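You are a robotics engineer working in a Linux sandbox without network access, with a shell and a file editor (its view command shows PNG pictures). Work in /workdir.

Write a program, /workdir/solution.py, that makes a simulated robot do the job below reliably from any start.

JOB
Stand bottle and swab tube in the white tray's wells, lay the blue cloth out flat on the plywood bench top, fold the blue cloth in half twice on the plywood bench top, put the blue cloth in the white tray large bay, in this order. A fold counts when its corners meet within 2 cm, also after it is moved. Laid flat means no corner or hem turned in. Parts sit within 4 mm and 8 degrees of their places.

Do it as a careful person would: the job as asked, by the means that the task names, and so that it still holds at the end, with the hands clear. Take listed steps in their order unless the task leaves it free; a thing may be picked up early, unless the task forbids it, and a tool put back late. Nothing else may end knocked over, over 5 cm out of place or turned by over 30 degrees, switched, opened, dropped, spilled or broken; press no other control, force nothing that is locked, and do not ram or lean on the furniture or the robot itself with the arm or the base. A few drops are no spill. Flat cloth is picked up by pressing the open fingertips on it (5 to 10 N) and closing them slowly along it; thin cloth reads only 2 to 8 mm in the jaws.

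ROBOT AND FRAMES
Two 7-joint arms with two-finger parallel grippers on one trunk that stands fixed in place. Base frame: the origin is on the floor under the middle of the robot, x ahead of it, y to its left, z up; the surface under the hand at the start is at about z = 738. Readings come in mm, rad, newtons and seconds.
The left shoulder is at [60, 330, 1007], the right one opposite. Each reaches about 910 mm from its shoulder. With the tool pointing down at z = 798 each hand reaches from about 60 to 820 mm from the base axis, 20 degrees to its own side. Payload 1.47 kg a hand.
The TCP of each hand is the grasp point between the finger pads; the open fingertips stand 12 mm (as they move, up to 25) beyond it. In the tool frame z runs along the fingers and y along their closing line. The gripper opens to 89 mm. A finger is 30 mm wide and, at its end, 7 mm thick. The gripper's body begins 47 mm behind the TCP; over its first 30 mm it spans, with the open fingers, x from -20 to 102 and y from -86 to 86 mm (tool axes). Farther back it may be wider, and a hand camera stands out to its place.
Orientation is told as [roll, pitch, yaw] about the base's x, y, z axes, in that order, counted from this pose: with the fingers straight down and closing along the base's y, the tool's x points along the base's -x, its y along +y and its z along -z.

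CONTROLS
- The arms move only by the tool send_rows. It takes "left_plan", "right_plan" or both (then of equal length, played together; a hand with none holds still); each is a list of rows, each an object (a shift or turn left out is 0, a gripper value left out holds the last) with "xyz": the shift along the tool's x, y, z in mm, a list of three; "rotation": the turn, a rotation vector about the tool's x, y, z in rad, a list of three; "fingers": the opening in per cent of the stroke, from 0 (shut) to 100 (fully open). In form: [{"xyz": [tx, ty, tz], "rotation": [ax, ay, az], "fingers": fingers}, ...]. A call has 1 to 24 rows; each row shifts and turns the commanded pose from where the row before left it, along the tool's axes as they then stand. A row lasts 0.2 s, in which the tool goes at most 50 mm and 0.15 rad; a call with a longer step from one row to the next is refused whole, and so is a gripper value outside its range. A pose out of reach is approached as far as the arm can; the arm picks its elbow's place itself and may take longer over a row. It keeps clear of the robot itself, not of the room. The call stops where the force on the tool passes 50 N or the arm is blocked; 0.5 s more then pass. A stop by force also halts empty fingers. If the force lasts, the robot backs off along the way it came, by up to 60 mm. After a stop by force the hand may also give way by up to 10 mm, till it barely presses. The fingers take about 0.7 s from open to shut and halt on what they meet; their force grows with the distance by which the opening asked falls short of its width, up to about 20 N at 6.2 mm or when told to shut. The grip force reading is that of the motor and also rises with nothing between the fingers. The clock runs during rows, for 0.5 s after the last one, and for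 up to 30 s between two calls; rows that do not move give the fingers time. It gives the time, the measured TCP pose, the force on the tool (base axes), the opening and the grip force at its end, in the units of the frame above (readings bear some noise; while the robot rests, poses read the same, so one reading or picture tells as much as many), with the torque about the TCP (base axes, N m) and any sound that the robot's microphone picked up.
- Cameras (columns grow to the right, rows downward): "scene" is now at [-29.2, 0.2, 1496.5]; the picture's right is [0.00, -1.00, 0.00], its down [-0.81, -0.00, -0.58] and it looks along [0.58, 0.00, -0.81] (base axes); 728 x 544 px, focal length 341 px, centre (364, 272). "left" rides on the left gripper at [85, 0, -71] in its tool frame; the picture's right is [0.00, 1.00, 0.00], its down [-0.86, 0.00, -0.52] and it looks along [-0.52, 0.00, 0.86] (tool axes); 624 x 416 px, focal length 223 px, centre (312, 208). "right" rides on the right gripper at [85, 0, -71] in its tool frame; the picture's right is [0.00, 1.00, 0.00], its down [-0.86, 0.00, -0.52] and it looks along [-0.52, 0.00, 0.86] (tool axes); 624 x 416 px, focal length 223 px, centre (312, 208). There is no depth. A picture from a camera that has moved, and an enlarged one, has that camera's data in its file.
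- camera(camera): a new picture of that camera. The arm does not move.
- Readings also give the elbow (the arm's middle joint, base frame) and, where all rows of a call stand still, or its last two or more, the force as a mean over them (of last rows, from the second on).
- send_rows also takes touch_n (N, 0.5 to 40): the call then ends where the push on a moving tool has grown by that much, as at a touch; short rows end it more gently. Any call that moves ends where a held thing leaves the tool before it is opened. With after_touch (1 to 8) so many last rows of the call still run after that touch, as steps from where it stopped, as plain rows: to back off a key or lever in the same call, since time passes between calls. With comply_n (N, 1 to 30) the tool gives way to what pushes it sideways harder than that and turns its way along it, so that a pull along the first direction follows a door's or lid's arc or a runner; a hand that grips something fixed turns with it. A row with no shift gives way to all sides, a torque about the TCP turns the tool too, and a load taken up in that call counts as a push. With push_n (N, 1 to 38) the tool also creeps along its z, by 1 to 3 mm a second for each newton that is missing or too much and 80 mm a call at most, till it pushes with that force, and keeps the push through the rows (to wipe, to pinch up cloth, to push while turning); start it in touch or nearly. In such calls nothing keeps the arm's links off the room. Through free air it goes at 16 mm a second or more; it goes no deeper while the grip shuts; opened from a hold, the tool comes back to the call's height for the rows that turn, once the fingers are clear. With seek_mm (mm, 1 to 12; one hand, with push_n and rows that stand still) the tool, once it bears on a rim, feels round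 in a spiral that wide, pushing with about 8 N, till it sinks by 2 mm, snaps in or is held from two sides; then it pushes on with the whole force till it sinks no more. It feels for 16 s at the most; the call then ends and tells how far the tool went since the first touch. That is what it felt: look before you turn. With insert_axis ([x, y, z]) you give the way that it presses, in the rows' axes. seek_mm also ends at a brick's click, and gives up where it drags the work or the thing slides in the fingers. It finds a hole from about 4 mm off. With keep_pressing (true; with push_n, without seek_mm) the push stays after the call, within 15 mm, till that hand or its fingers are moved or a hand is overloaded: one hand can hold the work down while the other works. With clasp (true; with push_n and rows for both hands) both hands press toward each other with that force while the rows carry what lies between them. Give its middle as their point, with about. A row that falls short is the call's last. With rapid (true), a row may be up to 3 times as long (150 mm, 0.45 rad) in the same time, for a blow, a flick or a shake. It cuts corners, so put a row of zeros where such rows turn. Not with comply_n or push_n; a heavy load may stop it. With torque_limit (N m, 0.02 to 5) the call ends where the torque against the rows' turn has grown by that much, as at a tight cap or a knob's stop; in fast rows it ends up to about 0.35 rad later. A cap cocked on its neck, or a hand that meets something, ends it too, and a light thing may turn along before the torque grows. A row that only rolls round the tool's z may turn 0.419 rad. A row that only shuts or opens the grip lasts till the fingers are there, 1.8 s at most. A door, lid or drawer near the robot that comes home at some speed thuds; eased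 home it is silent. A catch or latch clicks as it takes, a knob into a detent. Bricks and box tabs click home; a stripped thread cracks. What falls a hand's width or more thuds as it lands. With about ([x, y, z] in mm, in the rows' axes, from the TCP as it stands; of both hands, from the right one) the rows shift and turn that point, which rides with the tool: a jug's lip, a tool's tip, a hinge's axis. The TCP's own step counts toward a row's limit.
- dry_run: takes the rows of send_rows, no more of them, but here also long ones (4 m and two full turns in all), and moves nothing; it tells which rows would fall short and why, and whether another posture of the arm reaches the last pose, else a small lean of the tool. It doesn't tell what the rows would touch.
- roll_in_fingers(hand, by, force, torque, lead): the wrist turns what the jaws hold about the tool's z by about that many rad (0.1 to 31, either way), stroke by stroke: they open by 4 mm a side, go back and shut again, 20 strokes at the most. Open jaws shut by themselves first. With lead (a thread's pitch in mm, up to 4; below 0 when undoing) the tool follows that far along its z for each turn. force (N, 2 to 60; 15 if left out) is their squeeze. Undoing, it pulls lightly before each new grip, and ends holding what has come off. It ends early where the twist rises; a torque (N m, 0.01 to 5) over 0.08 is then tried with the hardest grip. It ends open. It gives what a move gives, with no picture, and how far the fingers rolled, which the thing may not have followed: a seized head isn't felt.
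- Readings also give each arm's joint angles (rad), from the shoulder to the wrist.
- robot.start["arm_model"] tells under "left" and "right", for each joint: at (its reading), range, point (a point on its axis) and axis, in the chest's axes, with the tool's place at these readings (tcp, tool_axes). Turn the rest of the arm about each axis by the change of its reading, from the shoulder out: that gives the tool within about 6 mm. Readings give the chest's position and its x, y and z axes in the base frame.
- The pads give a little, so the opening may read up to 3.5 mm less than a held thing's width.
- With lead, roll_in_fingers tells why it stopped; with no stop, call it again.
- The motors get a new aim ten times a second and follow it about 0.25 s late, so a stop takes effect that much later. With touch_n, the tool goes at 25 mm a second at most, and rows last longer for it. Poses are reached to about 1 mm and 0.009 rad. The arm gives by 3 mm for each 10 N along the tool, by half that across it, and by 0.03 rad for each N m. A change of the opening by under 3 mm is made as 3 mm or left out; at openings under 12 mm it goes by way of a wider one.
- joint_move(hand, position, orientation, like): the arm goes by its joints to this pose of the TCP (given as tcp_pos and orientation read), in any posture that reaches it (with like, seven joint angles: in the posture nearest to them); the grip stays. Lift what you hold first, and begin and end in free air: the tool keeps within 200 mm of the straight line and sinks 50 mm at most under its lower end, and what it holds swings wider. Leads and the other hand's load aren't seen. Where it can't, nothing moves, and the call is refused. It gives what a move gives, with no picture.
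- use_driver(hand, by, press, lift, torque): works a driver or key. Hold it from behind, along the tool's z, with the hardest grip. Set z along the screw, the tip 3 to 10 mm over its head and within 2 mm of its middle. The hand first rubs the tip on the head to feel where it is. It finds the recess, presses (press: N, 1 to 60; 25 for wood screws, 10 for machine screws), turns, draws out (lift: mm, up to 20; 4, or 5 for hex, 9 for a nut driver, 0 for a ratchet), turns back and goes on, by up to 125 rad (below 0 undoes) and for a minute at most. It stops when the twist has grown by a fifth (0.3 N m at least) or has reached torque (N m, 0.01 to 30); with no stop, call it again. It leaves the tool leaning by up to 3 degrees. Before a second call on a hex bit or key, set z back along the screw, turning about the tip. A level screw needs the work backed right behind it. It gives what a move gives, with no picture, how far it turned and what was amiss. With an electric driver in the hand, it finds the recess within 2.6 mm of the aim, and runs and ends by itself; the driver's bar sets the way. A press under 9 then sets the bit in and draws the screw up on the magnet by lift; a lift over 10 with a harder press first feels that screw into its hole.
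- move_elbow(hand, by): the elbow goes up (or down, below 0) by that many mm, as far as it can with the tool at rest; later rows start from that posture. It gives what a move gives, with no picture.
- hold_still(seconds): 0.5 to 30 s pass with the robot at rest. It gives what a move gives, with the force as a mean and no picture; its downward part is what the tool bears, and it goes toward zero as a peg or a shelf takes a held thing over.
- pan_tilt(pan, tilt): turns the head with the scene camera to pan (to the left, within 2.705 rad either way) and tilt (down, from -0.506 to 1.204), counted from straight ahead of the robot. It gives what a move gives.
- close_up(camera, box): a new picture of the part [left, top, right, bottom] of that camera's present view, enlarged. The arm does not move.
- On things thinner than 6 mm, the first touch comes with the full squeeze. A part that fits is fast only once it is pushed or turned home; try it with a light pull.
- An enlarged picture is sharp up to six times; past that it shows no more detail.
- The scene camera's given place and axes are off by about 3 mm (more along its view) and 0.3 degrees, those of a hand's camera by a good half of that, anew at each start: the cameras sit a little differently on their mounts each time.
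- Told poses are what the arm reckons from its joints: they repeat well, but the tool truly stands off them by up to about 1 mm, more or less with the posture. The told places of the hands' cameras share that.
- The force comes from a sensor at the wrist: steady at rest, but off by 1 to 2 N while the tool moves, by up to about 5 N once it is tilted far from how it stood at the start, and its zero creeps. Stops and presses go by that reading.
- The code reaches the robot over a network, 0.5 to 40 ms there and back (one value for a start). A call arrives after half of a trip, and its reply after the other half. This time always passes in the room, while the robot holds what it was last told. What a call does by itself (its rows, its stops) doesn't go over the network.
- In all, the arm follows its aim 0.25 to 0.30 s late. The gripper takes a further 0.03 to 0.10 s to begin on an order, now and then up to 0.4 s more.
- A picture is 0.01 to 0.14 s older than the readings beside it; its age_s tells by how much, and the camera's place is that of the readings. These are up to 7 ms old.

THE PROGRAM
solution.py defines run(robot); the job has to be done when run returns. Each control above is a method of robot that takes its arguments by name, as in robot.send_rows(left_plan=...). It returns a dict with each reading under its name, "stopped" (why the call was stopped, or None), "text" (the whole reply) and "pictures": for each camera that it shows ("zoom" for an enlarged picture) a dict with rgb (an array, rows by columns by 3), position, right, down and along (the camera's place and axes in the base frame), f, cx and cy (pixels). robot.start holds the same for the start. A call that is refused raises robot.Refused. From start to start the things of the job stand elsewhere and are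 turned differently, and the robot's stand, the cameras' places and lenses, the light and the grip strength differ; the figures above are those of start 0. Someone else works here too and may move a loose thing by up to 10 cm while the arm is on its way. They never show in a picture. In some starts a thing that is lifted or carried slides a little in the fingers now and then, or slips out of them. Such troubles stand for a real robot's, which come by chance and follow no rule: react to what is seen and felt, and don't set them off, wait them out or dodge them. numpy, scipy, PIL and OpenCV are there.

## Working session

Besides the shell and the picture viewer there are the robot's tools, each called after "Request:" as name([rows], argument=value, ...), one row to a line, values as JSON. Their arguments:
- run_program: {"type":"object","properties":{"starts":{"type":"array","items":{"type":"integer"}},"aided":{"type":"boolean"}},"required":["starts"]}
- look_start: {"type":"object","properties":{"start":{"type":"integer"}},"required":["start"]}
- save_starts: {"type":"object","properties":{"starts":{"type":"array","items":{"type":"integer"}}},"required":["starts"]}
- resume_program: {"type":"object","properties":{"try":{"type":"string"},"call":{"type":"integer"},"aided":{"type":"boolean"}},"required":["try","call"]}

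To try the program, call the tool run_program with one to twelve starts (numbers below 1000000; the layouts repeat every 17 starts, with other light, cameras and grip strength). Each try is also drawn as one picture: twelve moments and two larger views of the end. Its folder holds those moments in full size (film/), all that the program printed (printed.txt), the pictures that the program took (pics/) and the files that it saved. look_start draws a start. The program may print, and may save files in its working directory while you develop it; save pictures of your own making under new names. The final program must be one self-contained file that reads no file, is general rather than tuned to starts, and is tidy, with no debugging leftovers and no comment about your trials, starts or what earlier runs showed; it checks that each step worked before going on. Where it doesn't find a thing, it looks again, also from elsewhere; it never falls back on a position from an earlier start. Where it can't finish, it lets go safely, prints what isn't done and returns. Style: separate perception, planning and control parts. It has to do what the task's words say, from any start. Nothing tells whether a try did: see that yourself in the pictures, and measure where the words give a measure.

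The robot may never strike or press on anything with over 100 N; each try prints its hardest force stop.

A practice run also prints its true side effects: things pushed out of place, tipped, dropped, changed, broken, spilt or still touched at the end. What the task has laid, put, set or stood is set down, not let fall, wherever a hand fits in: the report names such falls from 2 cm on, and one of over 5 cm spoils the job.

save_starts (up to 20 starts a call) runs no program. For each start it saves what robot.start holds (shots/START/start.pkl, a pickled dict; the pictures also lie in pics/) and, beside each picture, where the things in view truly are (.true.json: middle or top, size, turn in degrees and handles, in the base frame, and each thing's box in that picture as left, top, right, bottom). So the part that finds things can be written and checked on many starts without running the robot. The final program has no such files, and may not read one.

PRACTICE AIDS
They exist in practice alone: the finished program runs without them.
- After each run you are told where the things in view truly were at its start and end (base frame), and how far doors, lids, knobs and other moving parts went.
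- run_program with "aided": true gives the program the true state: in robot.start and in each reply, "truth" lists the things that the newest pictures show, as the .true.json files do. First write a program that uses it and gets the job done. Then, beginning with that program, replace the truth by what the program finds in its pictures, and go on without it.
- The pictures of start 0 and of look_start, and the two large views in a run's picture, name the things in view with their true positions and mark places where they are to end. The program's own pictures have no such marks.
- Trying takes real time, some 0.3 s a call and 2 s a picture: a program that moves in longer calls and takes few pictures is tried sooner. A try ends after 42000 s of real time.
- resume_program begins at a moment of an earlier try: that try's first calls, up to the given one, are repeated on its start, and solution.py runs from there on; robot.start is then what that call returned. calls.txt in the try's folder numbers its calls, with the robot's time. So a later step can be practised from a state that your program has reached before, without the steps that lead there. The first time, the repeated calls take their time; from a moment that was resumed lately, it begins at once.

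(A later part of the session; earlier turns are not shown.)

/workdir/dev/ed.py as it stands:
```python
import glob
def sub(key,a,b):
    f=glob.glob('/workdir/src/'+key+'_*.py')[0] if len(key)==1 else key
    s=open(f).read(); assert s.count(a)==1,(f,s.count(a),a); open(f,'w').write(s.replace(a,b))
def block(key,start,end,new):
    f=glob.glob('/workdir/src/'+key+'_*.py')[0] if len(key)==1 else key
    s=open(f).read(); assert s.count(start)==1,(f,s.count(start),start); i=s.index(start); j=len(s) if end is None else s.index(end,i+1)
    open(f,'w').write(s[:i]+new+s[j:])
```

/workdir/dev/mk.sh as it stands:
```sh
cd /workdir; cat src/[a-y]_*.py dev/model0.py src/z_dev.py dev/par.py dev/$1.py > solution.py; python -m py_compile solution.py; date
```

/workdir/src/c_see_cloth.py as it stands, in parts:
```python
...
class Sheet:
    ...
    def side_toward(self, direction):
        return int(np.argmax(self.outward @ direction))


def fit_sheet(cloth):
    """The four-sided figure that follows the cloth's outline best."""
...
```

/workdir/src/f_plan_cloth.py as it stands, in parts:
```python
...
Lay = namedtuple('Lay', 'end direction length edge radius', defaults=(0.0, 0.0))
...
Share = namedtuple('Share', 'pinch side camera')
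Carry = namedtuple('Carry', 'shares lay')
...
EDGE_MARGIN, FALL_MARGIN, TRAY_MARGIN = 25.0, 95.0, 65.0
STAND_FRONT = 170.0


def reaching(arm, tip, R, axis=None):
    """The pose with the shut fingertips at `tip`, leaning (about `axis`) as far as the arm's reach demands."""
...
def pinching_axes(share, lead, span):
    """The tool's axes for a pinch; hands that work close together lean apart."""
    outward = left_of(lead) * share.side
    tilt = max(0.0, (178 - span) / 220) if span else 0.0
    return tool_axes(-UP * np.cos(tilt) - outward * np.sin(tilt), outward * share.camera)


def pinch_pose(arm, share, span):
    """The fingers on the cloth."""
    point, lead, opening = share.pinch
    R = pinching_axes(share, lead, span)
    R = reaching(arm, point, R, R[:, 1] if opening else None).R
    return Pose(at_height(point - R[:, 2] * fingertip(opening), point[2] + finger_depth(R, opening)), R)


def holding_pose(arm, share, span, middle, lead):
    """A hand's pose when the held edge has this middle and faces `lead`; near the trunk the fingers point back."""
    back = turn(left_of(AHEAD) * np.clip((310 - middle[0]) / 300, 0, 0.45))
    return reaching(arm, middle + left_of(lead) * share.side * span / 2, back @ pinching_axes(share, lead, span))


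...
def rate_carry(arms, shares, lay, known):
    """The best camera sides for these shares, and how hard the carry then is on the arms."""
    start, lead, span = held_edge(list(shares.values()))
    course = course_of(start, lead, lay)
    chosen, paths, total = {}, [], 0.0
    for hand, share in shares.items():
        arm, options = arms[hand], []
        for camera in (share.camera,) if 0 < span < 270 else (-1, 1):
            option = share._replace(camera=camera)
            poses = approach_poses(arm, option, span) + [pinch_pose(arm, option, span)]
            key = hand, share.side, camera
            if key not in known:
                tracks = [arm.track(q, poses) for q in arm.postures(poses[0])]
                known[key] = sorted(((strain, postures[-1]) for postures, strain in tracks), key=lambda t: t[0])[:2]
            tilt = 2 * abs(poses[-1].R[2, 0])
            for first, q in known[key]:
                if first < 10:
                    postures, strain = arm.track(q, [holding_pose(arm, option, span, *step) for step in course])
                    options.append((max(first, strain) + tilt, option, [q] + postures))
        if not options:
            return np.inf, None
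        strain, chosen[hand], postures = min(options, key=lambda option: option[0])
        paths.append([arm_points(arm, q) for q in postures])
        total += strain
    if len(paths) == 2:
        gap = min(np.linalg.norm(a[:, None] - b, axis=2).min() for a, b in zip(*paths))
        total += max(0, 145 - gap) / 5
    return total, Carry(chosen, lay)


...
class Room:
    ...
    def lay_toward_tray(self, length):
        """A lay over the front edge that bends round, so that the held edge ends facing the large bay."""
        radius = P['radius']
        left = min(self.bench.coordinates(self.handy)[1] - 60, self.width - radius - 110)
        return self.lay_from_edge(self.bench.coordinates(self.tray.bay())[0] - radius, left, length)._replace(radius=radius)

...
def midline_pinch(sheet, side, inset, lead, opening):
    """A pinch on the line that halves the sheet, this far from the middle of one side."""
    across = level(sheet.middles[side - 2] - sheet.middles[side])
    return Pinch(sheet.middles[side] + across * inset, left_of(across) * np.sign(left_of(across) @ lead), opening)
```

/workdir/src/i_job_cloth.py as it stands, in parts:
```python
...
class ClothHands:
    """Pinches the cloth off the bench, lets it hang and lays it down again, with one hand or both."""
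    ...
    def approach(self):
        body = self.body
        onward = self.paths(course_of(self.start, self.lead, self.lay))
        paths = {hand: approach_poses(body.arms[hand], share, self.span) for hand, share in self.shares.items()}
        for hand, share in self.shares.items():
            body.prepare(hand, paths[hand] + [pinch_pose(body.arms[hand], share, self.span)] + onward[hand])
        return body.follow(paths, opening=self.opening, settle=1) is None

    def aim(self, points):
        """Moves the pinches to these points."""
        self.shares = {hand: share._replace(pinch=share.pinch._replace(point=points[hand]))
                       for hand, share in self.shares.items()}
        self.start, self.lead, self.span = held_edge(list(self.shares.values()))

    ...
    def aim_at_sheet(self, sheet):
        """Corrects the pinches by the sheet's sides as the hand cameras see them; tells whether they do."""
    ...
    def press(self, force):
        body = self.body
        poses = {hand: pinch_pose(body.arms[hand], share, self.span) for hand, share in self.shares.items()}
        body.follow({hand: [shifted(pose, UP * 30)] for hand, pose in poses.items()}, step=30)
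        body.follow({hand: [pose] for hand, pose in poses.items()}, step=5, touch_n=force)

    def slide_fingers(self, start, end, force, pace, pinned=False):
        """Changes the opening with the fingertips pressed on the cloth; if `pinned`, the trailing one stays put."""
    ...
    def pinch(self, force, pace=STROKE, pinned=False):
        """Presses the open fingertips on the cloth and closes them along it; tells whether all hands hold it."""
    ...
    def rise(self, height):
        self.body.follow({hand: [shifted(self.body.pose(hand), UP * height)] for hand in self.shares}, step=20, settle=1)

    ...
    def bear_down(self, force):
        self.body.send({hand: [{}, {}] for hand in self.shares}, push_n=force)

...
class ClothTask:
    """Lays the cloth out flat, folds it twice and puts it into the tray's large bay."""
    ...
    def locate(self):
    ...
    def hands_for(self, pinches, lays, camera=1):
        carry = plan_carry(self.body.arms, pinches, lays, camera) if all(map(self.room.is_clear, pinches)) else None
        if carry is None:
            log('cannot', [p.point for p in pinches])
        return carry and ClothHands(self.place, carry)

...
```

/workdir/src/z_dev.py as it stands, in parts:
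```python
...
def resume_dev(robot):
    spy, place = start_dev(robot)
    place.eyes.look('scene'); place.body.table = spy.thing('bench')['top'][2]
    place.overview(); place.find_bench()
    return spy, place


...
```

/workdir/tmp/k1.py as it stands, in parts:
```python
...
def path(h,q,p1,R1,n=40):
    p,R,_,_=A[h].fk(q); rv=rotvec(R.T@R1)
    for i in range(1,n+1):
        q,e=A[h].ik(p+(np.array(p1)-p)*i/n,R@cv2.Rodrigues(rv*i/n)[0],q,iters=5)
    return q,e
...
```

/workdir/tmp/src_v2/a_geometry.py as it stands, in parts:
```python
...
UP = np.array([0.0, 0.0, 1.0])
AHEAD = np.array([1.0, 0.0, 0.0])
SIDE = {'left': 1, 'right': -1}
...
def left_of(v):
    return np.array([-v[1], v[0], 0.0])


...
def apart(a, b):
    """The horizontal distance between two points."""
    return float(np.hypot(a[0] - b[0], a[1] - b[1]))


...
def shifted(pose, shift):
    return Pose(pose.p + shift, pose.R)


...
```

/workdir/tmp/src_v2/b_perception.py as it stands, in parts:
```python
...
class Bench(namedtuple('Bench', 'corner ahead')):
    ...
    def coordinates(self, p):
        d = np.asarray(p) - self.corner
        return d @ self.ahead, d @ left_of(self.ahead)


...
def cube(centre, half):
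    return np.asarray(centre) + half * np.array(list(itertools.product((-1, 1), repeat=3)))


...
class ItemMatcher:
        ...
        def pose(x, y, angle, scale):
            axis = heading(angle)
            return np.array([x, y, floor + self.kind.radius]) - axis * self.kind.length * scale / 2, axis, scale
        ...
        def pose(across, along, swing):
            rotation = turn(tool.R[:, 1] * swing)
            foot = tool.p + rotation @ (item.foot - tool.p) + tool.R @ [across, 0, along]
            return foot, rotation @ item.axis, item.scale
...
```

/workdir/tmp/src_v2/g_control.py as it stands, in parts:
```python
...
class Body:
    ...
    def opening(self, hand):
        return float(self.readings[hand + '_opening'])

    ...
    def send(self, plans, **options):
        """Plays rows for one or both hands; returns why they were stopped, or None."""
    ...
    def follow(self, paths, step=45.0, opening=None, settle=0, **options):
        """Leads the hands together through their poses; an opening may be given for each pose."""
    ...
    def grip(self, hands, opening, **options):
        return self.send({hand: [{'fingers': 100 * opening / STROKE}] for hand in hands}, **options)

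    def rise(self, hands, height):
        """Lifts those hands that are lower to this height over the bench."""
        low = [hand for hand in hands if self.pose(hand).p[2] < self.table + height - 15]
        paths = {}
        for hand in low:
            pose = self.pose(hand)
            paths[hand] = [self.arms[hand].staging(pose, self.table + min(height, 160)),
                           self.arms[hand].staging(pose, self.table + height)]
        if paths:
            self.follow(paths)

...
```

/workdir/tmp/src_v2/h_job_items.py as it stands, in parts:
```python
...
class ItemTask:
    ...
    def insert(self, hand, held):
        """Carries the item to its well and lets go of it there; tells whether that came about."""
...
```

```bash
cd /workdir; for s in 6 13; do grep -n -B9 -A8 "force on\|passed 50\|stopped by\|blocked" runs/035_start$s/log.txt | cut -c1-220 | head -40; done; grep -n -B28 "smoothed \[inf" runs/035_start15/log.txt | cut -c1-200
```

```text
2-       left [330.4, 480.0, 1008.5] F [0.1, -0.2, 0.2] o 88.8 0.0 q [0.4, -0.8, -0.7, 2.4, -0.5, 1.4, -0.8]
3-       right [330.5, -480.0, 1006.6] F [0.2, 0.0, -0.1] o 88.8 0.0 q [0.2, -0.7, -0.6, 2.4, -0.4, 1.3, -0.9]
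4-2 close_up scene snap 1 wall 0.8
5-3 camera scene snap 2 wall 0.7
6-4 send_rows t=7.6 wall 2.4 {'left_plan': 14} 
7-       left [543.4, 133.9, 858.8] F [0.1, -0.1, 0.3] o 0.0 22.7 q [1.0, 0.4, -0.6, 2.0, 0.3, 0.9, -1.4]
8-5 close_up left snap 3 wall 0.5
9-6 send_rows t=8.9 wall 0.8 {'left_plan': 3} 
10-       left [544.6, 134.9, 783.1] F [0.0, 0.1, 0.3] o 0.0 22.8 q [0.9, 0.5, -0.5, 2.0, 0.4, 0.7, -1.5]
11:7 send_rows t=11.5 wall 1.9 {'left_plan': 14, 'touch_n': 3.0} stopped in row 10 (left hand): the force on the tool changed by as much as was asked; the commanded pose now lies on the
12-       left [544.0, 133.9, 757.8] F [0.2, 0.0, 0.9] o 0.0 22.5 q [0.9, 0.6, -0.5, 2.0, 0.4, 0.7, -1.5]
13-8 send_rows t=13.4 wall 1.7 {'left_plan': 7} 
14-       left [542.6, 135.1, 1007.6] F [0.0, -0.2, 0.0] o 0.0 22.9 q [0.9, 0.2, -0.6, 1.7, 0.1, 1.3, -1.3]
15-9 send_rows t=16.2 wall 2.0 {'left_plan': 10} 
16-       left [328.5, 479.1, 1007.4] F [0.2, 0.0, 0.4] o 0.0 22.8 q [0.4, -0.8, -0.7, 2.4, -0.5, 1.4, -0.8]
17-10 send_rows t=20.6 wall 3.2 {'right_plan': 19} 
18-       right [544.2, 134.7, 858.5] F [0.1, -0.2, 0.1] o 0.0 22.8 q [0.8, 0.8, -0.0, 1.2, 0.0, 1.2, -0.8]
19-11 close_up right snap 4 wall 0.8
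20-12 send_rows t=22.0 wall 1.1 {'right_plan': 3} 
21-       right [545.3, 134.9, 782.9] F [0.2, -0.2, -0.2] o 0.0 23.1 q [0.8, 0.9, -0.0, 1.2, 0.0, 1.0, -0.8]
22:13 send_rows t=24.6 wall 2.0 {'right_plan': 14, 'touch_n': 3.0} stopped in row 11 (right hand): the force on the tool changed by as much as was asked; the commanded pose now lies on th
23-       right [545.1, 135.0, 757.9] F [0.0, -0.3, 0.3] o 0.0 22.7 q [0.8, 1.0, -0.0, 1.2, 0.0, 1.0, -0.8]
24-14 send_rows t=26.6 wall 1.4 {'right_plan': 7} 
25-       right [485.6, 77.6, 1006.6] F [0.5, -0.4, -0.8] o 0.0 23.0 q [0.8, 0.4, 0.0, 1.4, -0.0, 1.3, -0.8]
26-15 send_rows t=29.9 wall 2.8 {'right_plan': 13} 
27-       right [327.9, -478.8, 1009.8] F [0.4, 0.0, -0.4] o 0.0 22.5 q [0.2, -0.7, -0.6, 2.4, -0.4, 1.4, -0.9]
28-16 close_up scene snap 5 wall 0.6
29-17 camera scene snap 6 wall 0.6
30-18 close_up scene snap 7 wall 0.6
--
60-       right [520.3, -156.1, 761.7] F [0.5, 0.3, 1.1] o 36.0 27.7 q [0.0, 1.2, 0.6, 0.9, -0.3, 1.9, -2.7]
61-35 send_rows t=65.5 wall 1.3 {'right_plan': 3} 
62-       right [520.5, -156.0, 798.5] F [1.0, 0.2, -0.2] o 36.0 27.6 q [-0.0, 1.2, 0.6, 0.9, -0.2, 2.0, -2.7]
63-36 send_rows t=68.7 wall 3.5 {'right_plan': 13} 
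64-       right [563.8, 161.6, 827.1] F [-0.6, -0.6, -1.8] o 36.0 27.7 q [0.6, 0.7, 0.3, 1.6, -1.3, 0.5, -1.6]
65-37 close_up right snap 11 wall 1.0
66-   >> held [ 4.4 -0.  -1.9] 2.012411836070289 0.5903643353963288
67-38 send_rows t=69.6 wall 0.9 {'right_plan': 1, 'touch_n': 5} 
68-       right [568.2, 161.4, 825.9] F [-0.3, -0.6, -1.8] o 36.0 28.1 q [0.6, 0.7, 0.2, 1.6, -1.4, 0.5, -1.5]
69:39 send_rows t=72.0 wall 2.3 {'right_plan': 17, 'touch_n': 3.0} stopped in row 9 (right hand): the force on the tool changed by as much as was asked; the commanded pose now lies on the
2-       left [330.0, 480.6, 1008.2] F [0.1, 0.1, -0.3] o 88.7 0.0 q [-0.0, -0.6, -0.4, 2.4, -0.2, 1.3, -1.1]
3-       right [329.5, -479.9, 1009.4] F [0.1, -0.4, -0.3] o 88.7 0.1 q [-0.2, -0.6, -0.3, 2.4, -0.2, 1.3, -1.1]
4-2 close_up scene snap 1 wall 0.8
5-3 camera scene snap 2 wall 0.7
6-4 send_rows t=7.4 wall 2.3 {'left_plan': 13} 
7-       left [503.5, 134.2, 856.2] F [-0.1, 0.2, 0.1] o 0.0 21.7 q [0.5, 0.2, -0.0, 2.1, -0.0, 0.8, -1.2]
8-5 close_up left snap 3 wall 0.5
9-6 send_rows t=8.7 wall 0.9 {'left_plan': 3} 
10-       left [505.6, 135.2, 783.3] F [-0.2, 0.0, 0.2] o 0.0 22.3 q [0.4, 0.3, -0.0, 2.2, 0.0, 0.6, -1.2]
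11:7 send_rows t=11.0 wall 1.7 {'left_plan': 14, 'touch_n': 3.0} stopped in row 9 (left hand): the force on the tool changed by as much as was asked; the commanded pose now lies on the 
12-       left [505.9, 135.3, 761.6] F [-0.2, -0.1, 0.4] o 0.0 22.4 q [0.4, 0.4, -0.0, 2.2, 0.0, 0.6, -1.2]
13-8 send_rows t=12.9 wall 1.6 {'left_plan': 7} 
14-       left [505.3, 135.9, 1008.6] F [0.0, 0.0, -0.3] o 0.0 22.1 q [0.4, 0.0, 0.0, 1.9, 0.0, 1.2, -1.2]
15-9 send_rows t=15.3 wall 1.5 {'left_plan': 9} 
16-       left [330.6, 481.1, 1008.1] F [-0.2, 0.1, 0.0] o 0.0 22.2 q [-0.0, -0.6, -0.4, 2.4, -0.2, 1.3, -1.1]
17-10 send_rows t=19.6 wall 3.1 {'right_plan': 19} 
18-       right [505.8, 135.1, 857.8] F [0.0, -0.3, -0.1] o 0.0 22.5 q [0.6, 0.7, 0.3, 1.4, -0.3, 1.1, -0.6]
19-11 close_up right snap 4 wall 1.0
20-12 send_rows t=21.6 wall 1.3 {'right_plan': 3} 
21-       right [505.4, 135.7, 783.4] F [0.1, -0.4, 0.0] o 0.0 22.8 q [0.6, 0.8, 0.3, 1.4, -0.3, 1.0, -0.6]
22:13 send_rows t=24.0 wall 1.6 {'right_plan': 14, 'touch_n': 3.0} stopped in row 9 (right hand): the force on the tool changed by as much as was asked; the commanded pose now lies on the
23-       right [506.0, 136.3, 761.9] F [-0.1, -0.3, 0.4] o 0.0 23.2 q [0.6, 0.9, 0.3, 1.4, -0.3, 0.9, -0.6]
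24-14 send_rows t=25.9 wall 1.4 {'right_plan': 7} 
25-       right [467.9, 96.1, 1007.6] F [0.3, -0.5, -0.5] o 0.0 22.4 q [0.5, 0.4, 0.4, 1.4, -0.2, 1.4, -0.7]
26-15 send_rows t=29.3 wall 2.7 {'right_plan': 14} 
27-       right [328.5, -479.9, 1008.6] F [0.3, -0.2, 0.1] o 0.0 22.9 q [-0.1, -0.6, -0.3, 2.4, -0.2, 1.3, -1.1]
28-16 close_up scene snap 5 wall 0.7
29-17 camera scene snap 6 wall 0.7
30-18 close_up scene snap 7 wall 0.7
--
41-       right [487.5, -142.1, 765.5] F [0.7, -0.5, 0.2] o 36.0 28.0 q [-0.1, 1.1, 0.6, 1.2, -0.2, 1.8, -2.6]
42-25 send_rows t=41.0 wall 4.7 {'right_plan': 3} 
43-       right [487.7, -142.6, 800.7] F [0.4, -0.8, -1.4] o 36.0 27.8 q [-0.1, 1.0, 0.6, 1.2, -0.1, 1.8, -2.6]
44-26 send_rows t=44.1 wall 4.0 {'right_plan': 13} 
45-       right [518.8, 165.3, 832.1] F [0.0, -0.3, -1.0] o 36.0 27.7 q [0.6, 0.6, 0.3, 1.8, -1.4, 0.5, -1.5]
46-27 close_up right snap 9 wall 0.5
47-   >> held [0.8 0.  0.4] 2.0241602476032035 0.6489292653033754
48-28 send_rows t=45.0 wall 1.0 {'right_plan': 1, 'touch_n': 5} 
49-       right [521.3, 164.1, 832.1] F [-0.7, -0.2, -1.3] o 36.0 27.8 q [0.6, 0.6, 0.3, 1.8, -1.3, 0.5, -1.5]
50:29 send_rows t=47.5 wall 2.6 {'right_plan': 17, 'touch_n': 3.0} stopped in row 10 (right hand): the force on the tool changed by as much as was asked; the commanded pose now lies on th
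332-       left [412.9, 172.8, 844.0] F [0.2, 0.3, 0.5] o 0.0 22.6 q [-0.3, -0.1, 0.8, 2.5, 0.1, 0.7, -2.2]
333-154 close_up left snap 41 wall 0.5
334-   >> shift {'left': array([ 1., -1.,  0.])}
335-155 send_rows t=286.1 wall 0.8 {'right_plan': 2} 
336-       right [608.7, -92.6, 788.3] F [-0.1, 0.3, -0.1] o 0.0 22.8 q [-0.2, 0.8, 0.7, 1.6, -0.6, 0.9, 0.1]
337-156 send_rows t=287.9 wall 2.5 {'right_plan': 6, 'touch_n': 4} 
338-       right [608.9, -92.5, 758.9] F [0.0, 0.1, 0.0] o 0.0 23.0 q [-0.1, 0.8, 0.7, 1.7, -0.6, 0.9, 0.1]
339-157 send_rows t=288.8 wall 3.0 {'right_plan': 2, 'push_n': 4} 
340-       right [609.0, -92.4, 757.6] F [-0.8, -0.5, 3.4] o 0.0 22.7 q [-0.1, 0.8, 0.7, 1.6, -0.6, 0.9, 0.1]
341-158 send_rows t=289.9 wall 4.0 {'left_plan': 2} 
342-       left [413.5, 173.2, 788.6] F [0.6, 0.1, 0.2] o 0.0 22.6 q [-0.3, 0.1, 0.7, 2.5, -0.1, 0.5, -2.0]
343-159 send_rows t=291.8 wall 7.6 {'left_plan': 7, 'touch_n': 4} 
344-       left [413.8, 172.2, 759.0] F [0.1, 0.0, 0.4] o 0.0 22.6 q [-0.3, 0.2, 0.7, 2.5, -0.4, 0.4, -1.8]
345-160 send_rows t=292.8 wall 3.9 {'left_plan': 2, 'push_n': 4} 
346-       left [414.7, 172.0, 757.9] F [-1.1, -0.4, 5.7] o 0.0 22.8 q [-0.3, 0.2, 0.7, 2.5, -0.4, 0.4, -1.8]
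347-161 send_rows t=295.1 wall 8.0 {'right_plan': 9} 
348-       right [641.6, -135.4, 757.8] F [-1.1, 1.1, 2.5] o 0.0 23.2 q [-0.2, 0.9, 0.6, 1.6, -0.6, 0.9, 0.0]
349-162 send_rows t=296.0 wall 2.6 {'right_plan': 2, 'push_n': 4} 
350-       right [641.8, -135.3, 757.8] F [-1.5, 1.0, 3.4] o 0.0 22.5 q [-0.2, 0.9, 0.6, 1.6, -0.6, 0.9, 0.0]
351-163 send_rows t=298.4 wall 7.4 {'left_plan': 9} 
352-       left [382.3, 215.3, 758.1] F [0.1, -0.1, 2.3] o 0.0 22.6 q [-0.5, 0.1, 0.8, 2.7, -0.2, 0.4, -2.0]
353-164 send_rows t=299.3 wall 3.0 {'left_plan': 2, 'push_n': 4} 
354-       left [382.2, 215.1, 758.0] F [0.1, 1.1, 4.9] o 0.0 22.8 q [-0.5, 0.1, 0.8, 2.7, -0.2, 0.4, -2.0]
355-165 send_rows t=301.0 wall 5.2 {'left_plan': 6, 'right_plan': 6} 
356-       left [381.5, 214.9, 856.5] F [0.1, 0.1, 0.2] o 0.0 23.0 q [-0.4, -0.3, 0.7, 2.6, 0.3, 0.8, -2.4]
357-       right [642.0, -136.4, 856.3] F [-0.1, 0.5, -0.2] o 0.0 22.9 q [-0.2, 0.7, 0.7, 1.5, -0.5, 1.1, -0.0]
358-166 camera right snap 42 wall 0.6
359-167 camera left snap 43 wall 0.7
360:   >> smoothed [inf, inf] 0 [[713.0, 145.0, 733.0], [390.0, 194.0, 737.0], [359.0, -130.0, 733.0], [677.0, -177.0, 733.0]]
```

```bash
cd /workdir && for s in 6 13; do grep -n -B7 -A5 "stopped in" runs/035_start$s/log.txt | grep -v "^--" | grep -B7 -A5 -P "stopped in(?!.*as was asked)" | cut -c1-220 | head -20; done
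cat > dev/x12.py <<'E'
def run(robot):
    spy, place = resume_dev(robot); task = ClothTask(place); ahead = place.bench.ahead; left = left_of(ahead); body = place.body
    sheet = fit_sheet(task.locate()); side = sheet.side_toward(-ahead); force = 8; opening = 46
    p = [midline_pinch(sheet, s, i, left, opening) for s, i in ((side, 25), ((side + 2) % 4, 20))]
    hands = task.hands_for(p, [(0, Lay((p[0].point + p[1].point) / 2, left, 0))])
    hands.approach(); hands.aim_at_sheet(sheet); near = list(hands.shares)[0]
    def look():
        t = body.pose(near); place.eyes.look(near, cube(t.p + t.R[:, 2] * 20, 26)); print(body.opening(near), end=' ')
    hands.press(force); hands.bear_down(force); look()
    for a, b in ((46, 39), (39, 32), (32, 25), (25, 18), (18, 12)):
        hands.slide_fingers(a, b, force, 3); look()
    body.send({hand: [{'xyz': [0, 0, -0.25 * force]}, {'xyz': [0, 0, -0.01]}] for hand in hands.shares}); look()
    body.grip(hands.shares, 0); look(); hands.rise(20); look()
E
bash dev/mk.sh x12
```

```text
800-       right [583.5, 66.9, 788.8] F [0.0, 0.1, -0.4] o 4.1 9.6 q [0.4, 0.9, 0.4, 1.3, -0.2, 1.0, 0.6]
801-350 send_rows t=636.6 wall 8.0 {'left_plan': 2, 'right_plan': 2} 
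802-       left [448.6, 89.6, 773.3] F [-0.3, -1.0, 2.7] o 3.6 7.4 q [-0.5, 0.5, 1.0, 2.4, -1.2, 0.6, 1.6]
803-       right [579.5, 98.4, 774.8] F [0.3, 0.5, -0.5] o 4.1 9.7 q [0.4, 1.0, 0.4, 1.2, -0.2, 1.0, 0.6]
804-351 send_rows t=638.6 wall 5.7 {'left_plan': 7, 'right_plan': 7} 
805-       left [442.0, 117.9, 859.2] F [-7.8, -2.6, -1.4] o 59.6 0.1 q [-1.2, 0.3, 1.7, 2.5, -0.8, 0.6, 1.3]
806-       right [574.3, 128.6, 863.6] F [7.7, 2.3, 0.9] o 60.1 0.1 q [0.4, 0.8, 0.4, 1.2, -0.2, 1.1, 0.6]
807:352 send_rows t=640.3 wall 1.1 {'left_plan': 5, 'right_plan': 5} stopped in row 5 (right hand): the force on the tool passed its limit at 74 N (the readings are from after the stop) (ha
808-       left [439.0, 117.8, 973.3] F [-0.5, -0.1, 0.0] o 59.6 0.1 q [-1.4, 0.5, 2.2, 2.4, -0.9, 1.1, 1.3]
809-       right [520.3, 84.0, 966.6] F [1.8, -0.4, 1.0] o 60.1 0.2 q [0.4, 0.6, 0.4, 1.3, -0.1, 1.3, 0.7]
810-353 send_rows t=643.6 wall 2.0 {'left_plan': 14, 'right_plan': 14} 
811-       left [327.6, 480.3, 1002.4] F [-0.3, -0.2, 0.0] o 59.6 0.0 q [-2.0, 1.4, 2.3, 2.3, -0.9, 2.0, -0.3]
812-       right [330.7, -481.4, 996.4] F [0.5, 0.3, -0.4] o 60.1 0.1 q [-0.2, -0.6, -0.3, 2.5, -0.1, 1.2, -1.2]
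697-       right [541.2, 89.6, 782.7] F [-0.8, -0.6, -0.5] o 4.4 5.7 q [0.3, 1.0, 0.7, 1.3, -0.5, 1.2, 0.7]
698-311 send_rows t=566.2 wall 5.7 {'left_plan': 1, 'right_plan': 1} 
699-       left [407.8, 81.4, 775.9] F [1.4, 0.4, -0.2] o 2.4 11.6 q [1.0, 0.2, -0.4, 2.5, -0.4, 0.3, 1.3]
700-       right [537.4, 105.3, 776.8] F [-1.0, -1.1, 0.3] o 4.4 6.0 q [0.3, 1.0, 0.7, 1.3, -0.5, 1.1, 0.7]
701-312 send_rows t=568.1 wall 6.5 {'left_plan': 7, 'right_plan': 7} 
702-       left [400.1, 109.3, 865.9] F [-2.1, -1.0, -2.0] o 60.5 0.2 q [1.0, -0.2, -0.3, 2.6, -0.5, 0.6, 1.2]
703-       right [529.3, 133.5, 866.1] F [2.0, 1.0, 0.3] o 59.5 0.0 q [0.3, 0.9, 0.7, 1.2, -0.4, 1.2, 0.7]
704:313 send_rows t=569.5 wall 1.0 {'left_plan': 4, 'right_plan': 4} stopped in row 4 (left hand): the force on the tool passed its limit at 54 N (the readings are from after the stop) (han
705-       left [382.5, 96.8, 976.2] F [-1.1, -1.5, 1.9] o 60.5 0.3 q [1.0, -0.4, -0.2, 2.5, -0.5, 0.9, 1.2]
706-       right [495.4, 92.6, 977.8] F [4.7, -2.8, 7.9] o 59.5 0.0 q [0.2, 0.7, 0.8, 1.2, -0.3, 1.5, 0.7]
707-314 send_rows t=573.0 wall 2.7 {'left_plan': 14, 'right_plan': 14} 
708-       left [325.8, 482.0, 1001.3] F [-0.1, 0.3, -0.8] o 60.5 0.1 q [0.8, -1.1, -0.9, 2.4, -0.8, 1.7, -0.5]
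709-       right [333.0, -478.5, 990.8] F [0.6, -0.5, -0.4] o 59.5 0.0 q [-0.6, -0.6, 0.1, 2.5, 0.1, 1.2, -1.4]
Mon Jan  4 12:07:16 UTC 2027
```

Request:
resume_program(try="035_start2", call=271, aided=true)

```text
start 2: the program ran to its end; ended at 537 s after 31 calls; force stops 0; side effects: screen cloth is still touched; picture: runs/038_start2/film.png
truly, at the start (base frame, mm): orange cleaner bottle middle [427.0, -161.0, 760.0], turned -85.0 degrees; green swab tube middle [424.0, -218.0, 754.0], turned -91.0 degrees; blue cloth middle [579.0, -156.0, 762.0], its own corners [[704.0, -212.0, 742.0], [654.0, -131.0, 742.0], [504.0, -99.0, 742.0], [529.0, -219.0, 753.0]], 28% lying open; plywood bench top top [659.0, 296.0, 742.0], turned -86.0 degrees; white tray large bay top [421.0, 378.0, 745.0], turned -86.0 degrees; white cleaning tray middle [457.0, 381.0, 756.0], turned -86.0 degrees
truly, at the end (base frame, mm): orange cleaner bottle middle [561.0, 439.0, 804.0], turned -54.0 degrees; green swab tube middle [569.0, 336.0, 785.0], turned -62.0 degrees; blue cloth middle [442.0, -2.0, 746.0], its own corners [[385.0, -163.0, 746.0], [347.0, 131.0, 750.0], [355.0, 142.0, 747.0], [383.0, -153.0, 745.0]], 45% lying open; plywood bench top top [659.0, 296.0, 742.0], turned -86.0 degrees; white tray large bay top [421.0, 378.0, 745.0], turned -86.0 degrees; white cleaning tray middle [457.0, 380.0, 756.0], turned -86.0 degrees
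50 46.8 38.0 30.4 23.6 16.7 11.2 10.4 3.6 2.3
```

```bash
cd /workdir; python dev/view.py 3 560 $(ls runs/038_start2/snap*.pkl | tail -9)
```

```text
(no output)
```

View /workdir/tmp/a.png

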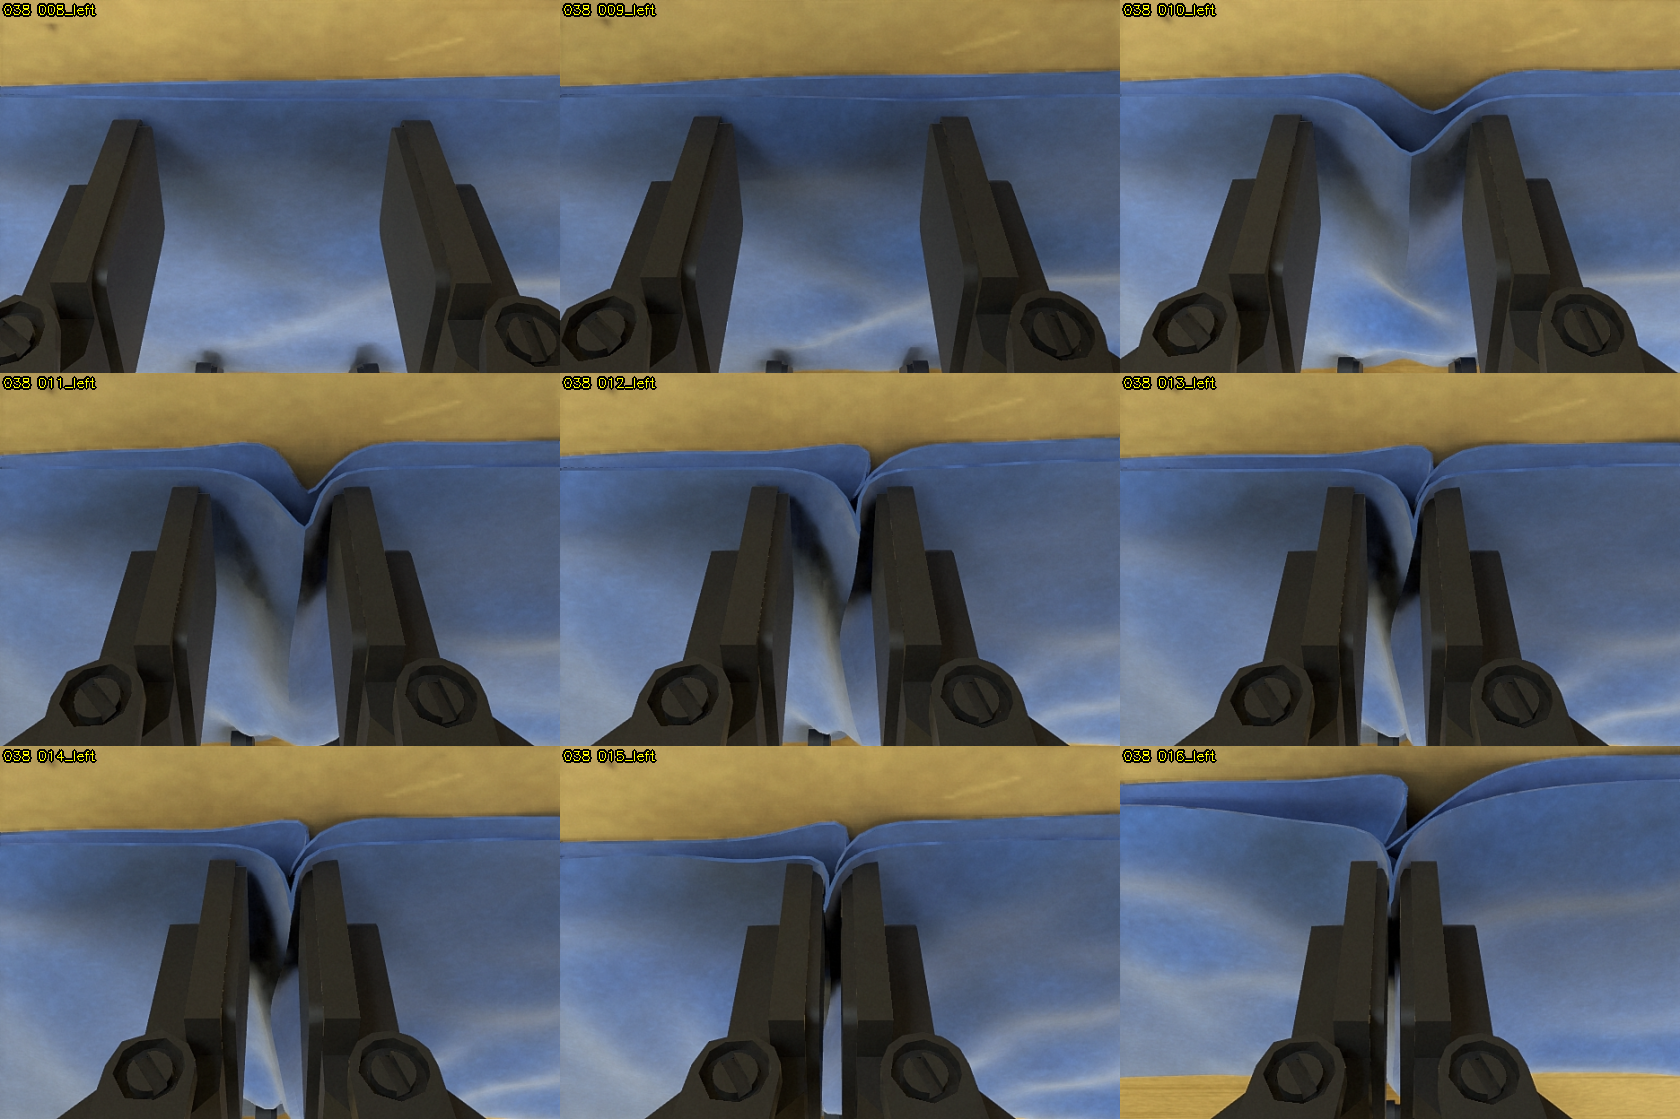

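```bash
cd /workdir && python - <<'E'
import sys; sys.path.insert(0,'dev')
from ed import *
sub('f',"""    return reaching(arm, middle + left_of(lead) * share.side * span / 2, back @ pinching_axes(share, lead, span))""",
"""    return reaching(arm, middle + left_of(lead) * share.side * span / 2, back @ pinching_axes(share, lead, span),
                    left_of(lead) if 0 < span < CLOSE_SPAN else None)""")
sub('f',"if 0 < span < 270 else (-1, 1)","if 0 < span < CLOSE_SPAN else (-1, 1)")
sub('f',"STAND_FRONT = 170.0","STAND_FRONT = 170.0\nCLOSE_SPAN = 260.0")
sub('g','''        """Lifts those hands that are lower to this height over the bench."""
''','''        """Lifts those hands that are lower to this height over the bench; hands close together part first."""
        if apart(self.pose('left').p, self.pose('right').p) < CLOSE_SPAN:
            self.follow({hand: [shifted(self.pose(hand), left_of(AHEAD) * SIDE[hand] * 110 + UP * 40)] for hand in SIDE})
''')
sub('f',"left = min(self.bench.coordinates(self.handy)[1] - 60, self.width - radius - 110)","left = np.clip(self.bench.coordinates(self.handy)[1] - 100, 115, self.width - radius - 110)")
E
cat > dev/x12.py <<'E'
def run(robot):
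    spy, place = resume_dev(robot); task = ClothTask(place); ahead = place.bench.ahead; left = left_of(ahead); body = place.body
    for pos, opening, force, pace in TRIALS:
        sheet = fit_sheet(task.locate()); side = sheet.side_toward(-ahead)
        p = [midline_pinch(sheet, s, i, left, opening) for s, i in ((side, 25), ((side + 2) % 4, 20))]; p = [q._replace(point=q.point + left * pos) for q in p]
        hands = task.hands_for(p, [(0, Lay((p[0].point + p[1].point) / 2, left, 0))])
        hands.approach(); hands.aim_at_sheet(sheet); near = list(hands.shares)[0]
        def look():
            t = body.pose(near); place.eyes.look(near, cube(t.p + t.R[:, 2] * 20, 26)); print(body.opening(near), end=' ')
        hands.press(force); hands.bear_down(force); spy.tag = '_t'
        hands.slide_fingers(opening, 12, force, pace); look()
        body.send({hand: [{'xyz': [0, 0, -0.25 * force]}, {'xyz': [0, 0, -0.01]}, {'fingers': 0}] for hand in hands.shares}); look()
        hands.rise(40); look(); hands.rise(-36); body.grip(hands.shares, 30); hands.rise(80); spy.tag = ''; print('|', end=' ')
TRIALS = [(0, 60, 8, 3.5), (-80, 60, 8, 3.5), (80, 60, 8, 3.5)]
E
bash dev/mk.sh x12
```

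```text
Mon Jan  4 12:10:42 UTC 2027
```

Request:
resume_program(try="035_start2", call=271, aided=true)

```text
start 2: the program ran to its end; ended at 601 s after 63 calls; force stops 0; side effects: none; picture: runs/039_start2/film.png
truly, at the start (base frame, mm): orange cleaner bottle middle [427.0, -161.0, 760.0], turned -85.0 degrees; green swab tube middle [424.0, -218.0, 754.0], turned -91.0 degrees; blue cloth middle [579.0, -156.0, 762.0], its own corners [[704.0, -212.0, 742.0], [654.0, -131.0, 742.0], [504.0, -99.0, 742.0], [529.0, -219.0, 753.0]], 28% lying open; plywood bench top top [659.0, 296.0, 742.0], turned -86.0 degrees; white tray large bay top [421.0, 378.0, 745.0], turned -86.0 degrees; white cleaning tray middle [457.0, 381.0, 756.0], turned -86.0 degrees
truly, at the end (base frame, mm): orange cleaner bottle middle [561.0, 439.0, 804.0], turned -54.0 degrees; green swab tube middle [569.0, 336.0, 785.0], turned -62.0 degrees; blue cloth middle [444.0, -5.0, 748.0], its own corners [[386.0, -164.0, 749.0], [373.0, 116.0, 746.0], [358.0, 119.0, 743.0], [370.0, -139.0, 743.0]], 42% lying open; plywood bench top top [659.0, 296.0, 742.0], turned -86.0 degrees; white tray large bay top [421.0, 378.0, 745.0], turned -86.0 degrees; white cleaning tray middle [457.0, 380.0, 756.0], turned -86.0 degrees
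50 14.0 12.1 12.1 | 44 13.7 11.5 4.0 | 43 11.5 3.2 3.2 |
```

```bash
cd /workdir; python dev/view.py 3 480 $(ls runs/039_start2/snap*_t.pkl)
```

```text
(no output)
```

View /workdir/tmp/a.png

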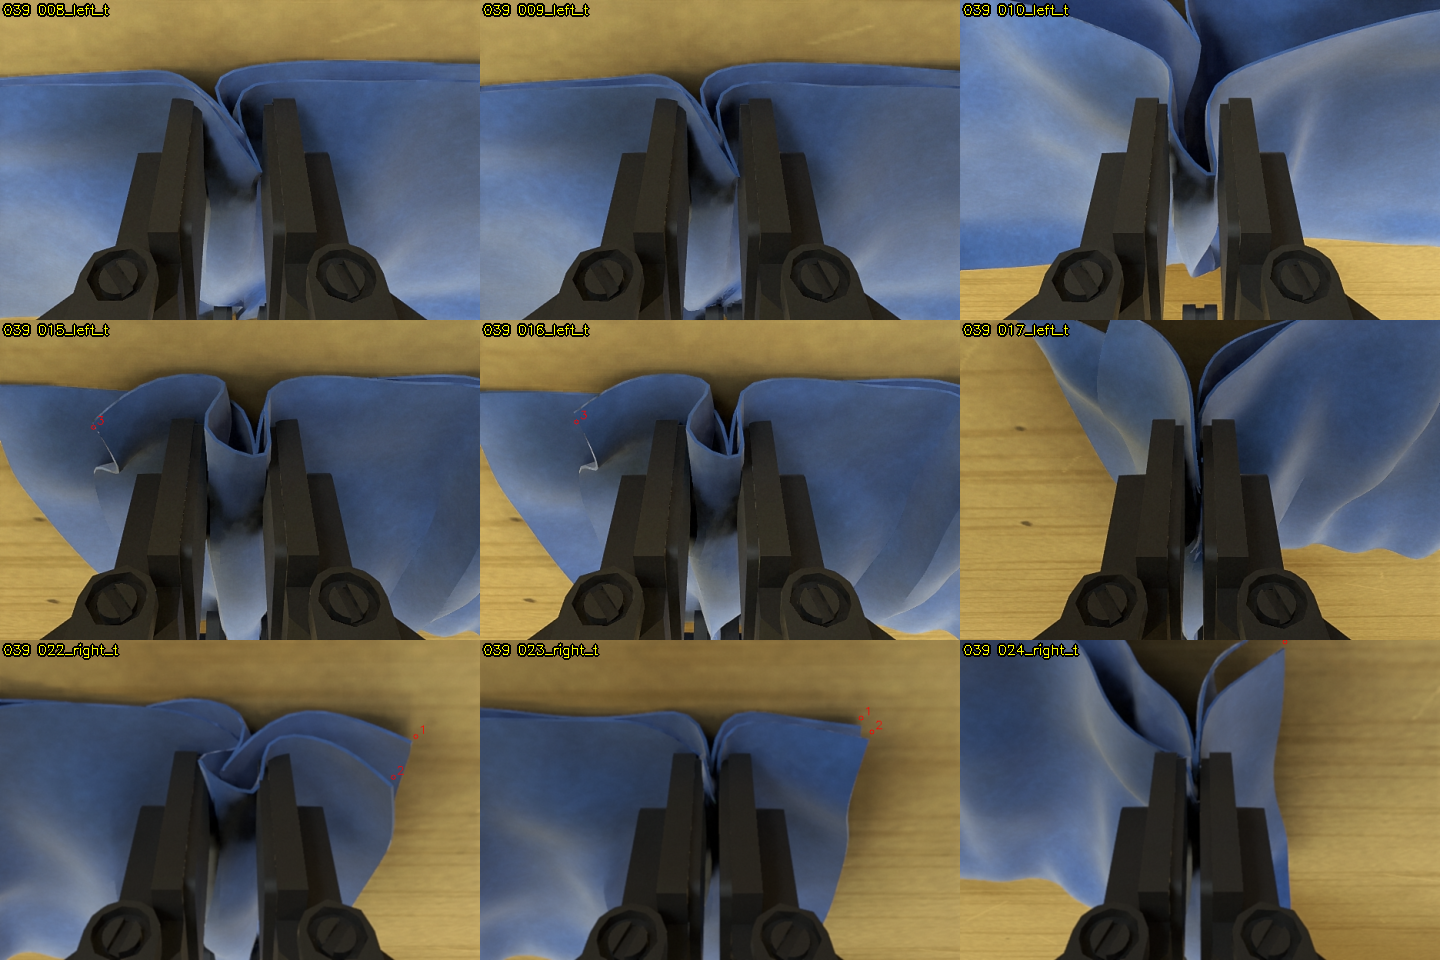

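```bash
cd /workdir && cat > dev/x12.py <<'E'
def run(robot):
    spy, place = resume_dev(robot); task = ClothTask(place); ahead = place.bench.ahead; left = left_of(ahead); body = place.body
    sheet = fit_sheet(task.locate()); side = sheet.side_toward(-ahead)
    for pos, opening, stop, up, force, pace in TRIALS:
        p = [midline_pinch(sheet, s, i, left, opening) for s, i in ((side, 27), ((side + 2) % 4, 20))]; p = [q._replace(point=q.point + left * pos) for q in p]
        hands = ClothHands(place, Carry({'left': Share(p[0], 1, 1), 'right': Share(p[1], -1, 1)}, Lay((p[0].point + p[1].point) / 2, left, 0))); near = 'left'
        if pos == 0:
            hands.approach(); hands.aim_at_sheet(sheet); d = hands.start - (p[0].point + p[1].point) / 2
        else:
            hands.aim({h: s.pinch.point + d for h, s in hands.shares.items()})
            body.follow({h: [shifted(pinch_pose(body.arms[h], s, hands.span), UP * 40)] for h, s in hands.shares.items()}, opening=opening, settle=1)
        def look():
            t = body.pose(near); place.eyes.look(near, cube(t.p + t.R[:, 2] * 20, 26)); print(body.opening(near), end=' ')
        hands.press(force); hands.bear_down(force); spy.tag = '_t'
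        hands.slide_fingers(opening, stop, force, pace); look()
        body.send({hand: [{'xyz': [0, 0, -0.3 * force - up]}, {'xyz': [0, 0, -0.01]}] + [{'xyz': [0, 0, -0.01], 'fingers': o / 0.89} for o in np.arange(stop - 5, 8, -5)] + [{'fingers': 0}] for hand in hands.shares}); look()
        hands.rise(25); look(); print('far', body.opening('right'), end=' '); hands.rise(-25); hands.slide_fingers(12, opening + 4, force, 6); hands.rise(40); spy.tag = ''; print('|', end=' ')
TRIALS = [(pos, 58, 30, 3, 8, 3.5) for pos in (0, -80, 80, -38, 45)]
E
bash dev/mk.sh x12
```

```text
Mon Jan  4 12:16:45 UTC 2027
```

Request:
resume_program(try="035_start2", call=271, aided=true)

```text
start 2: the program ran to its end; ended at 643 s after 75 calls; force stops 0; side effects: none; picture: runs/040_start2/film.png
truly, at the start (base frame, mm): orange cleaner bottle middle [427.0, -161.0, 760.0], turned -85.0 degrees; green swab tube middle [424.0, -218.0, 754.0], turned -91.0 degrees; blue cloth middle [579.0, -156.0, 762.0], its own corners [[704.0, -212.0, 742.0], [654.0, -131.0, 742.0], [504.0, -99.0, 742.0], [529.0, -219.0, 753.0]], 28% lying open; plywood bench top top [659.0, 296.0, 742.0], turned -86.0 degrees; white tray large bay top [421.0, 378.0, 745.0], turned -86.0 degrees; white cleaning tray middle [457.0, 381.0, 756.0], turned -86.0 degrees
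truly, at the end (base frame, mm): orange cleaner bottle middle [561.0, 439.0, 804.0], turned -54.0 degrees; green swab tube middle [569.0, 336.0, 785.0], turned -62.0 degrees; blue cloth middle [450.0, 3.0, 745.0], its own corners [[406.0, -167.0, 748.0], [350.0, 147.0, 750.0], [346.0, 141.0, 748.0], [401.0, -154.0, 744.0]], 47% lying open; plywood bench top top [659.0, 296.0, 742.0], turned -86.0 degrees; white tray large bay top [421.0, 378.0, 745.0], turned -86.0 degrees; white cleaning tray middle [457.0, 380.0, 756.0], turned -86.0 degrees
50 28.8 8.5 2.9 far 3.2 | 29.2 12.8 12.8 far 3.6 | 28.8 12.8 12.8 far 3.2 | 30.1 2.0 2.0 far 3.2 | 28.8 12.4 12.4 far 3.2 |
```

```bash
cd /workdir; python dev/view.py 3 400 $(ls runs/040_start2/snap*_t.pkl)
```

```text
(no output)
```

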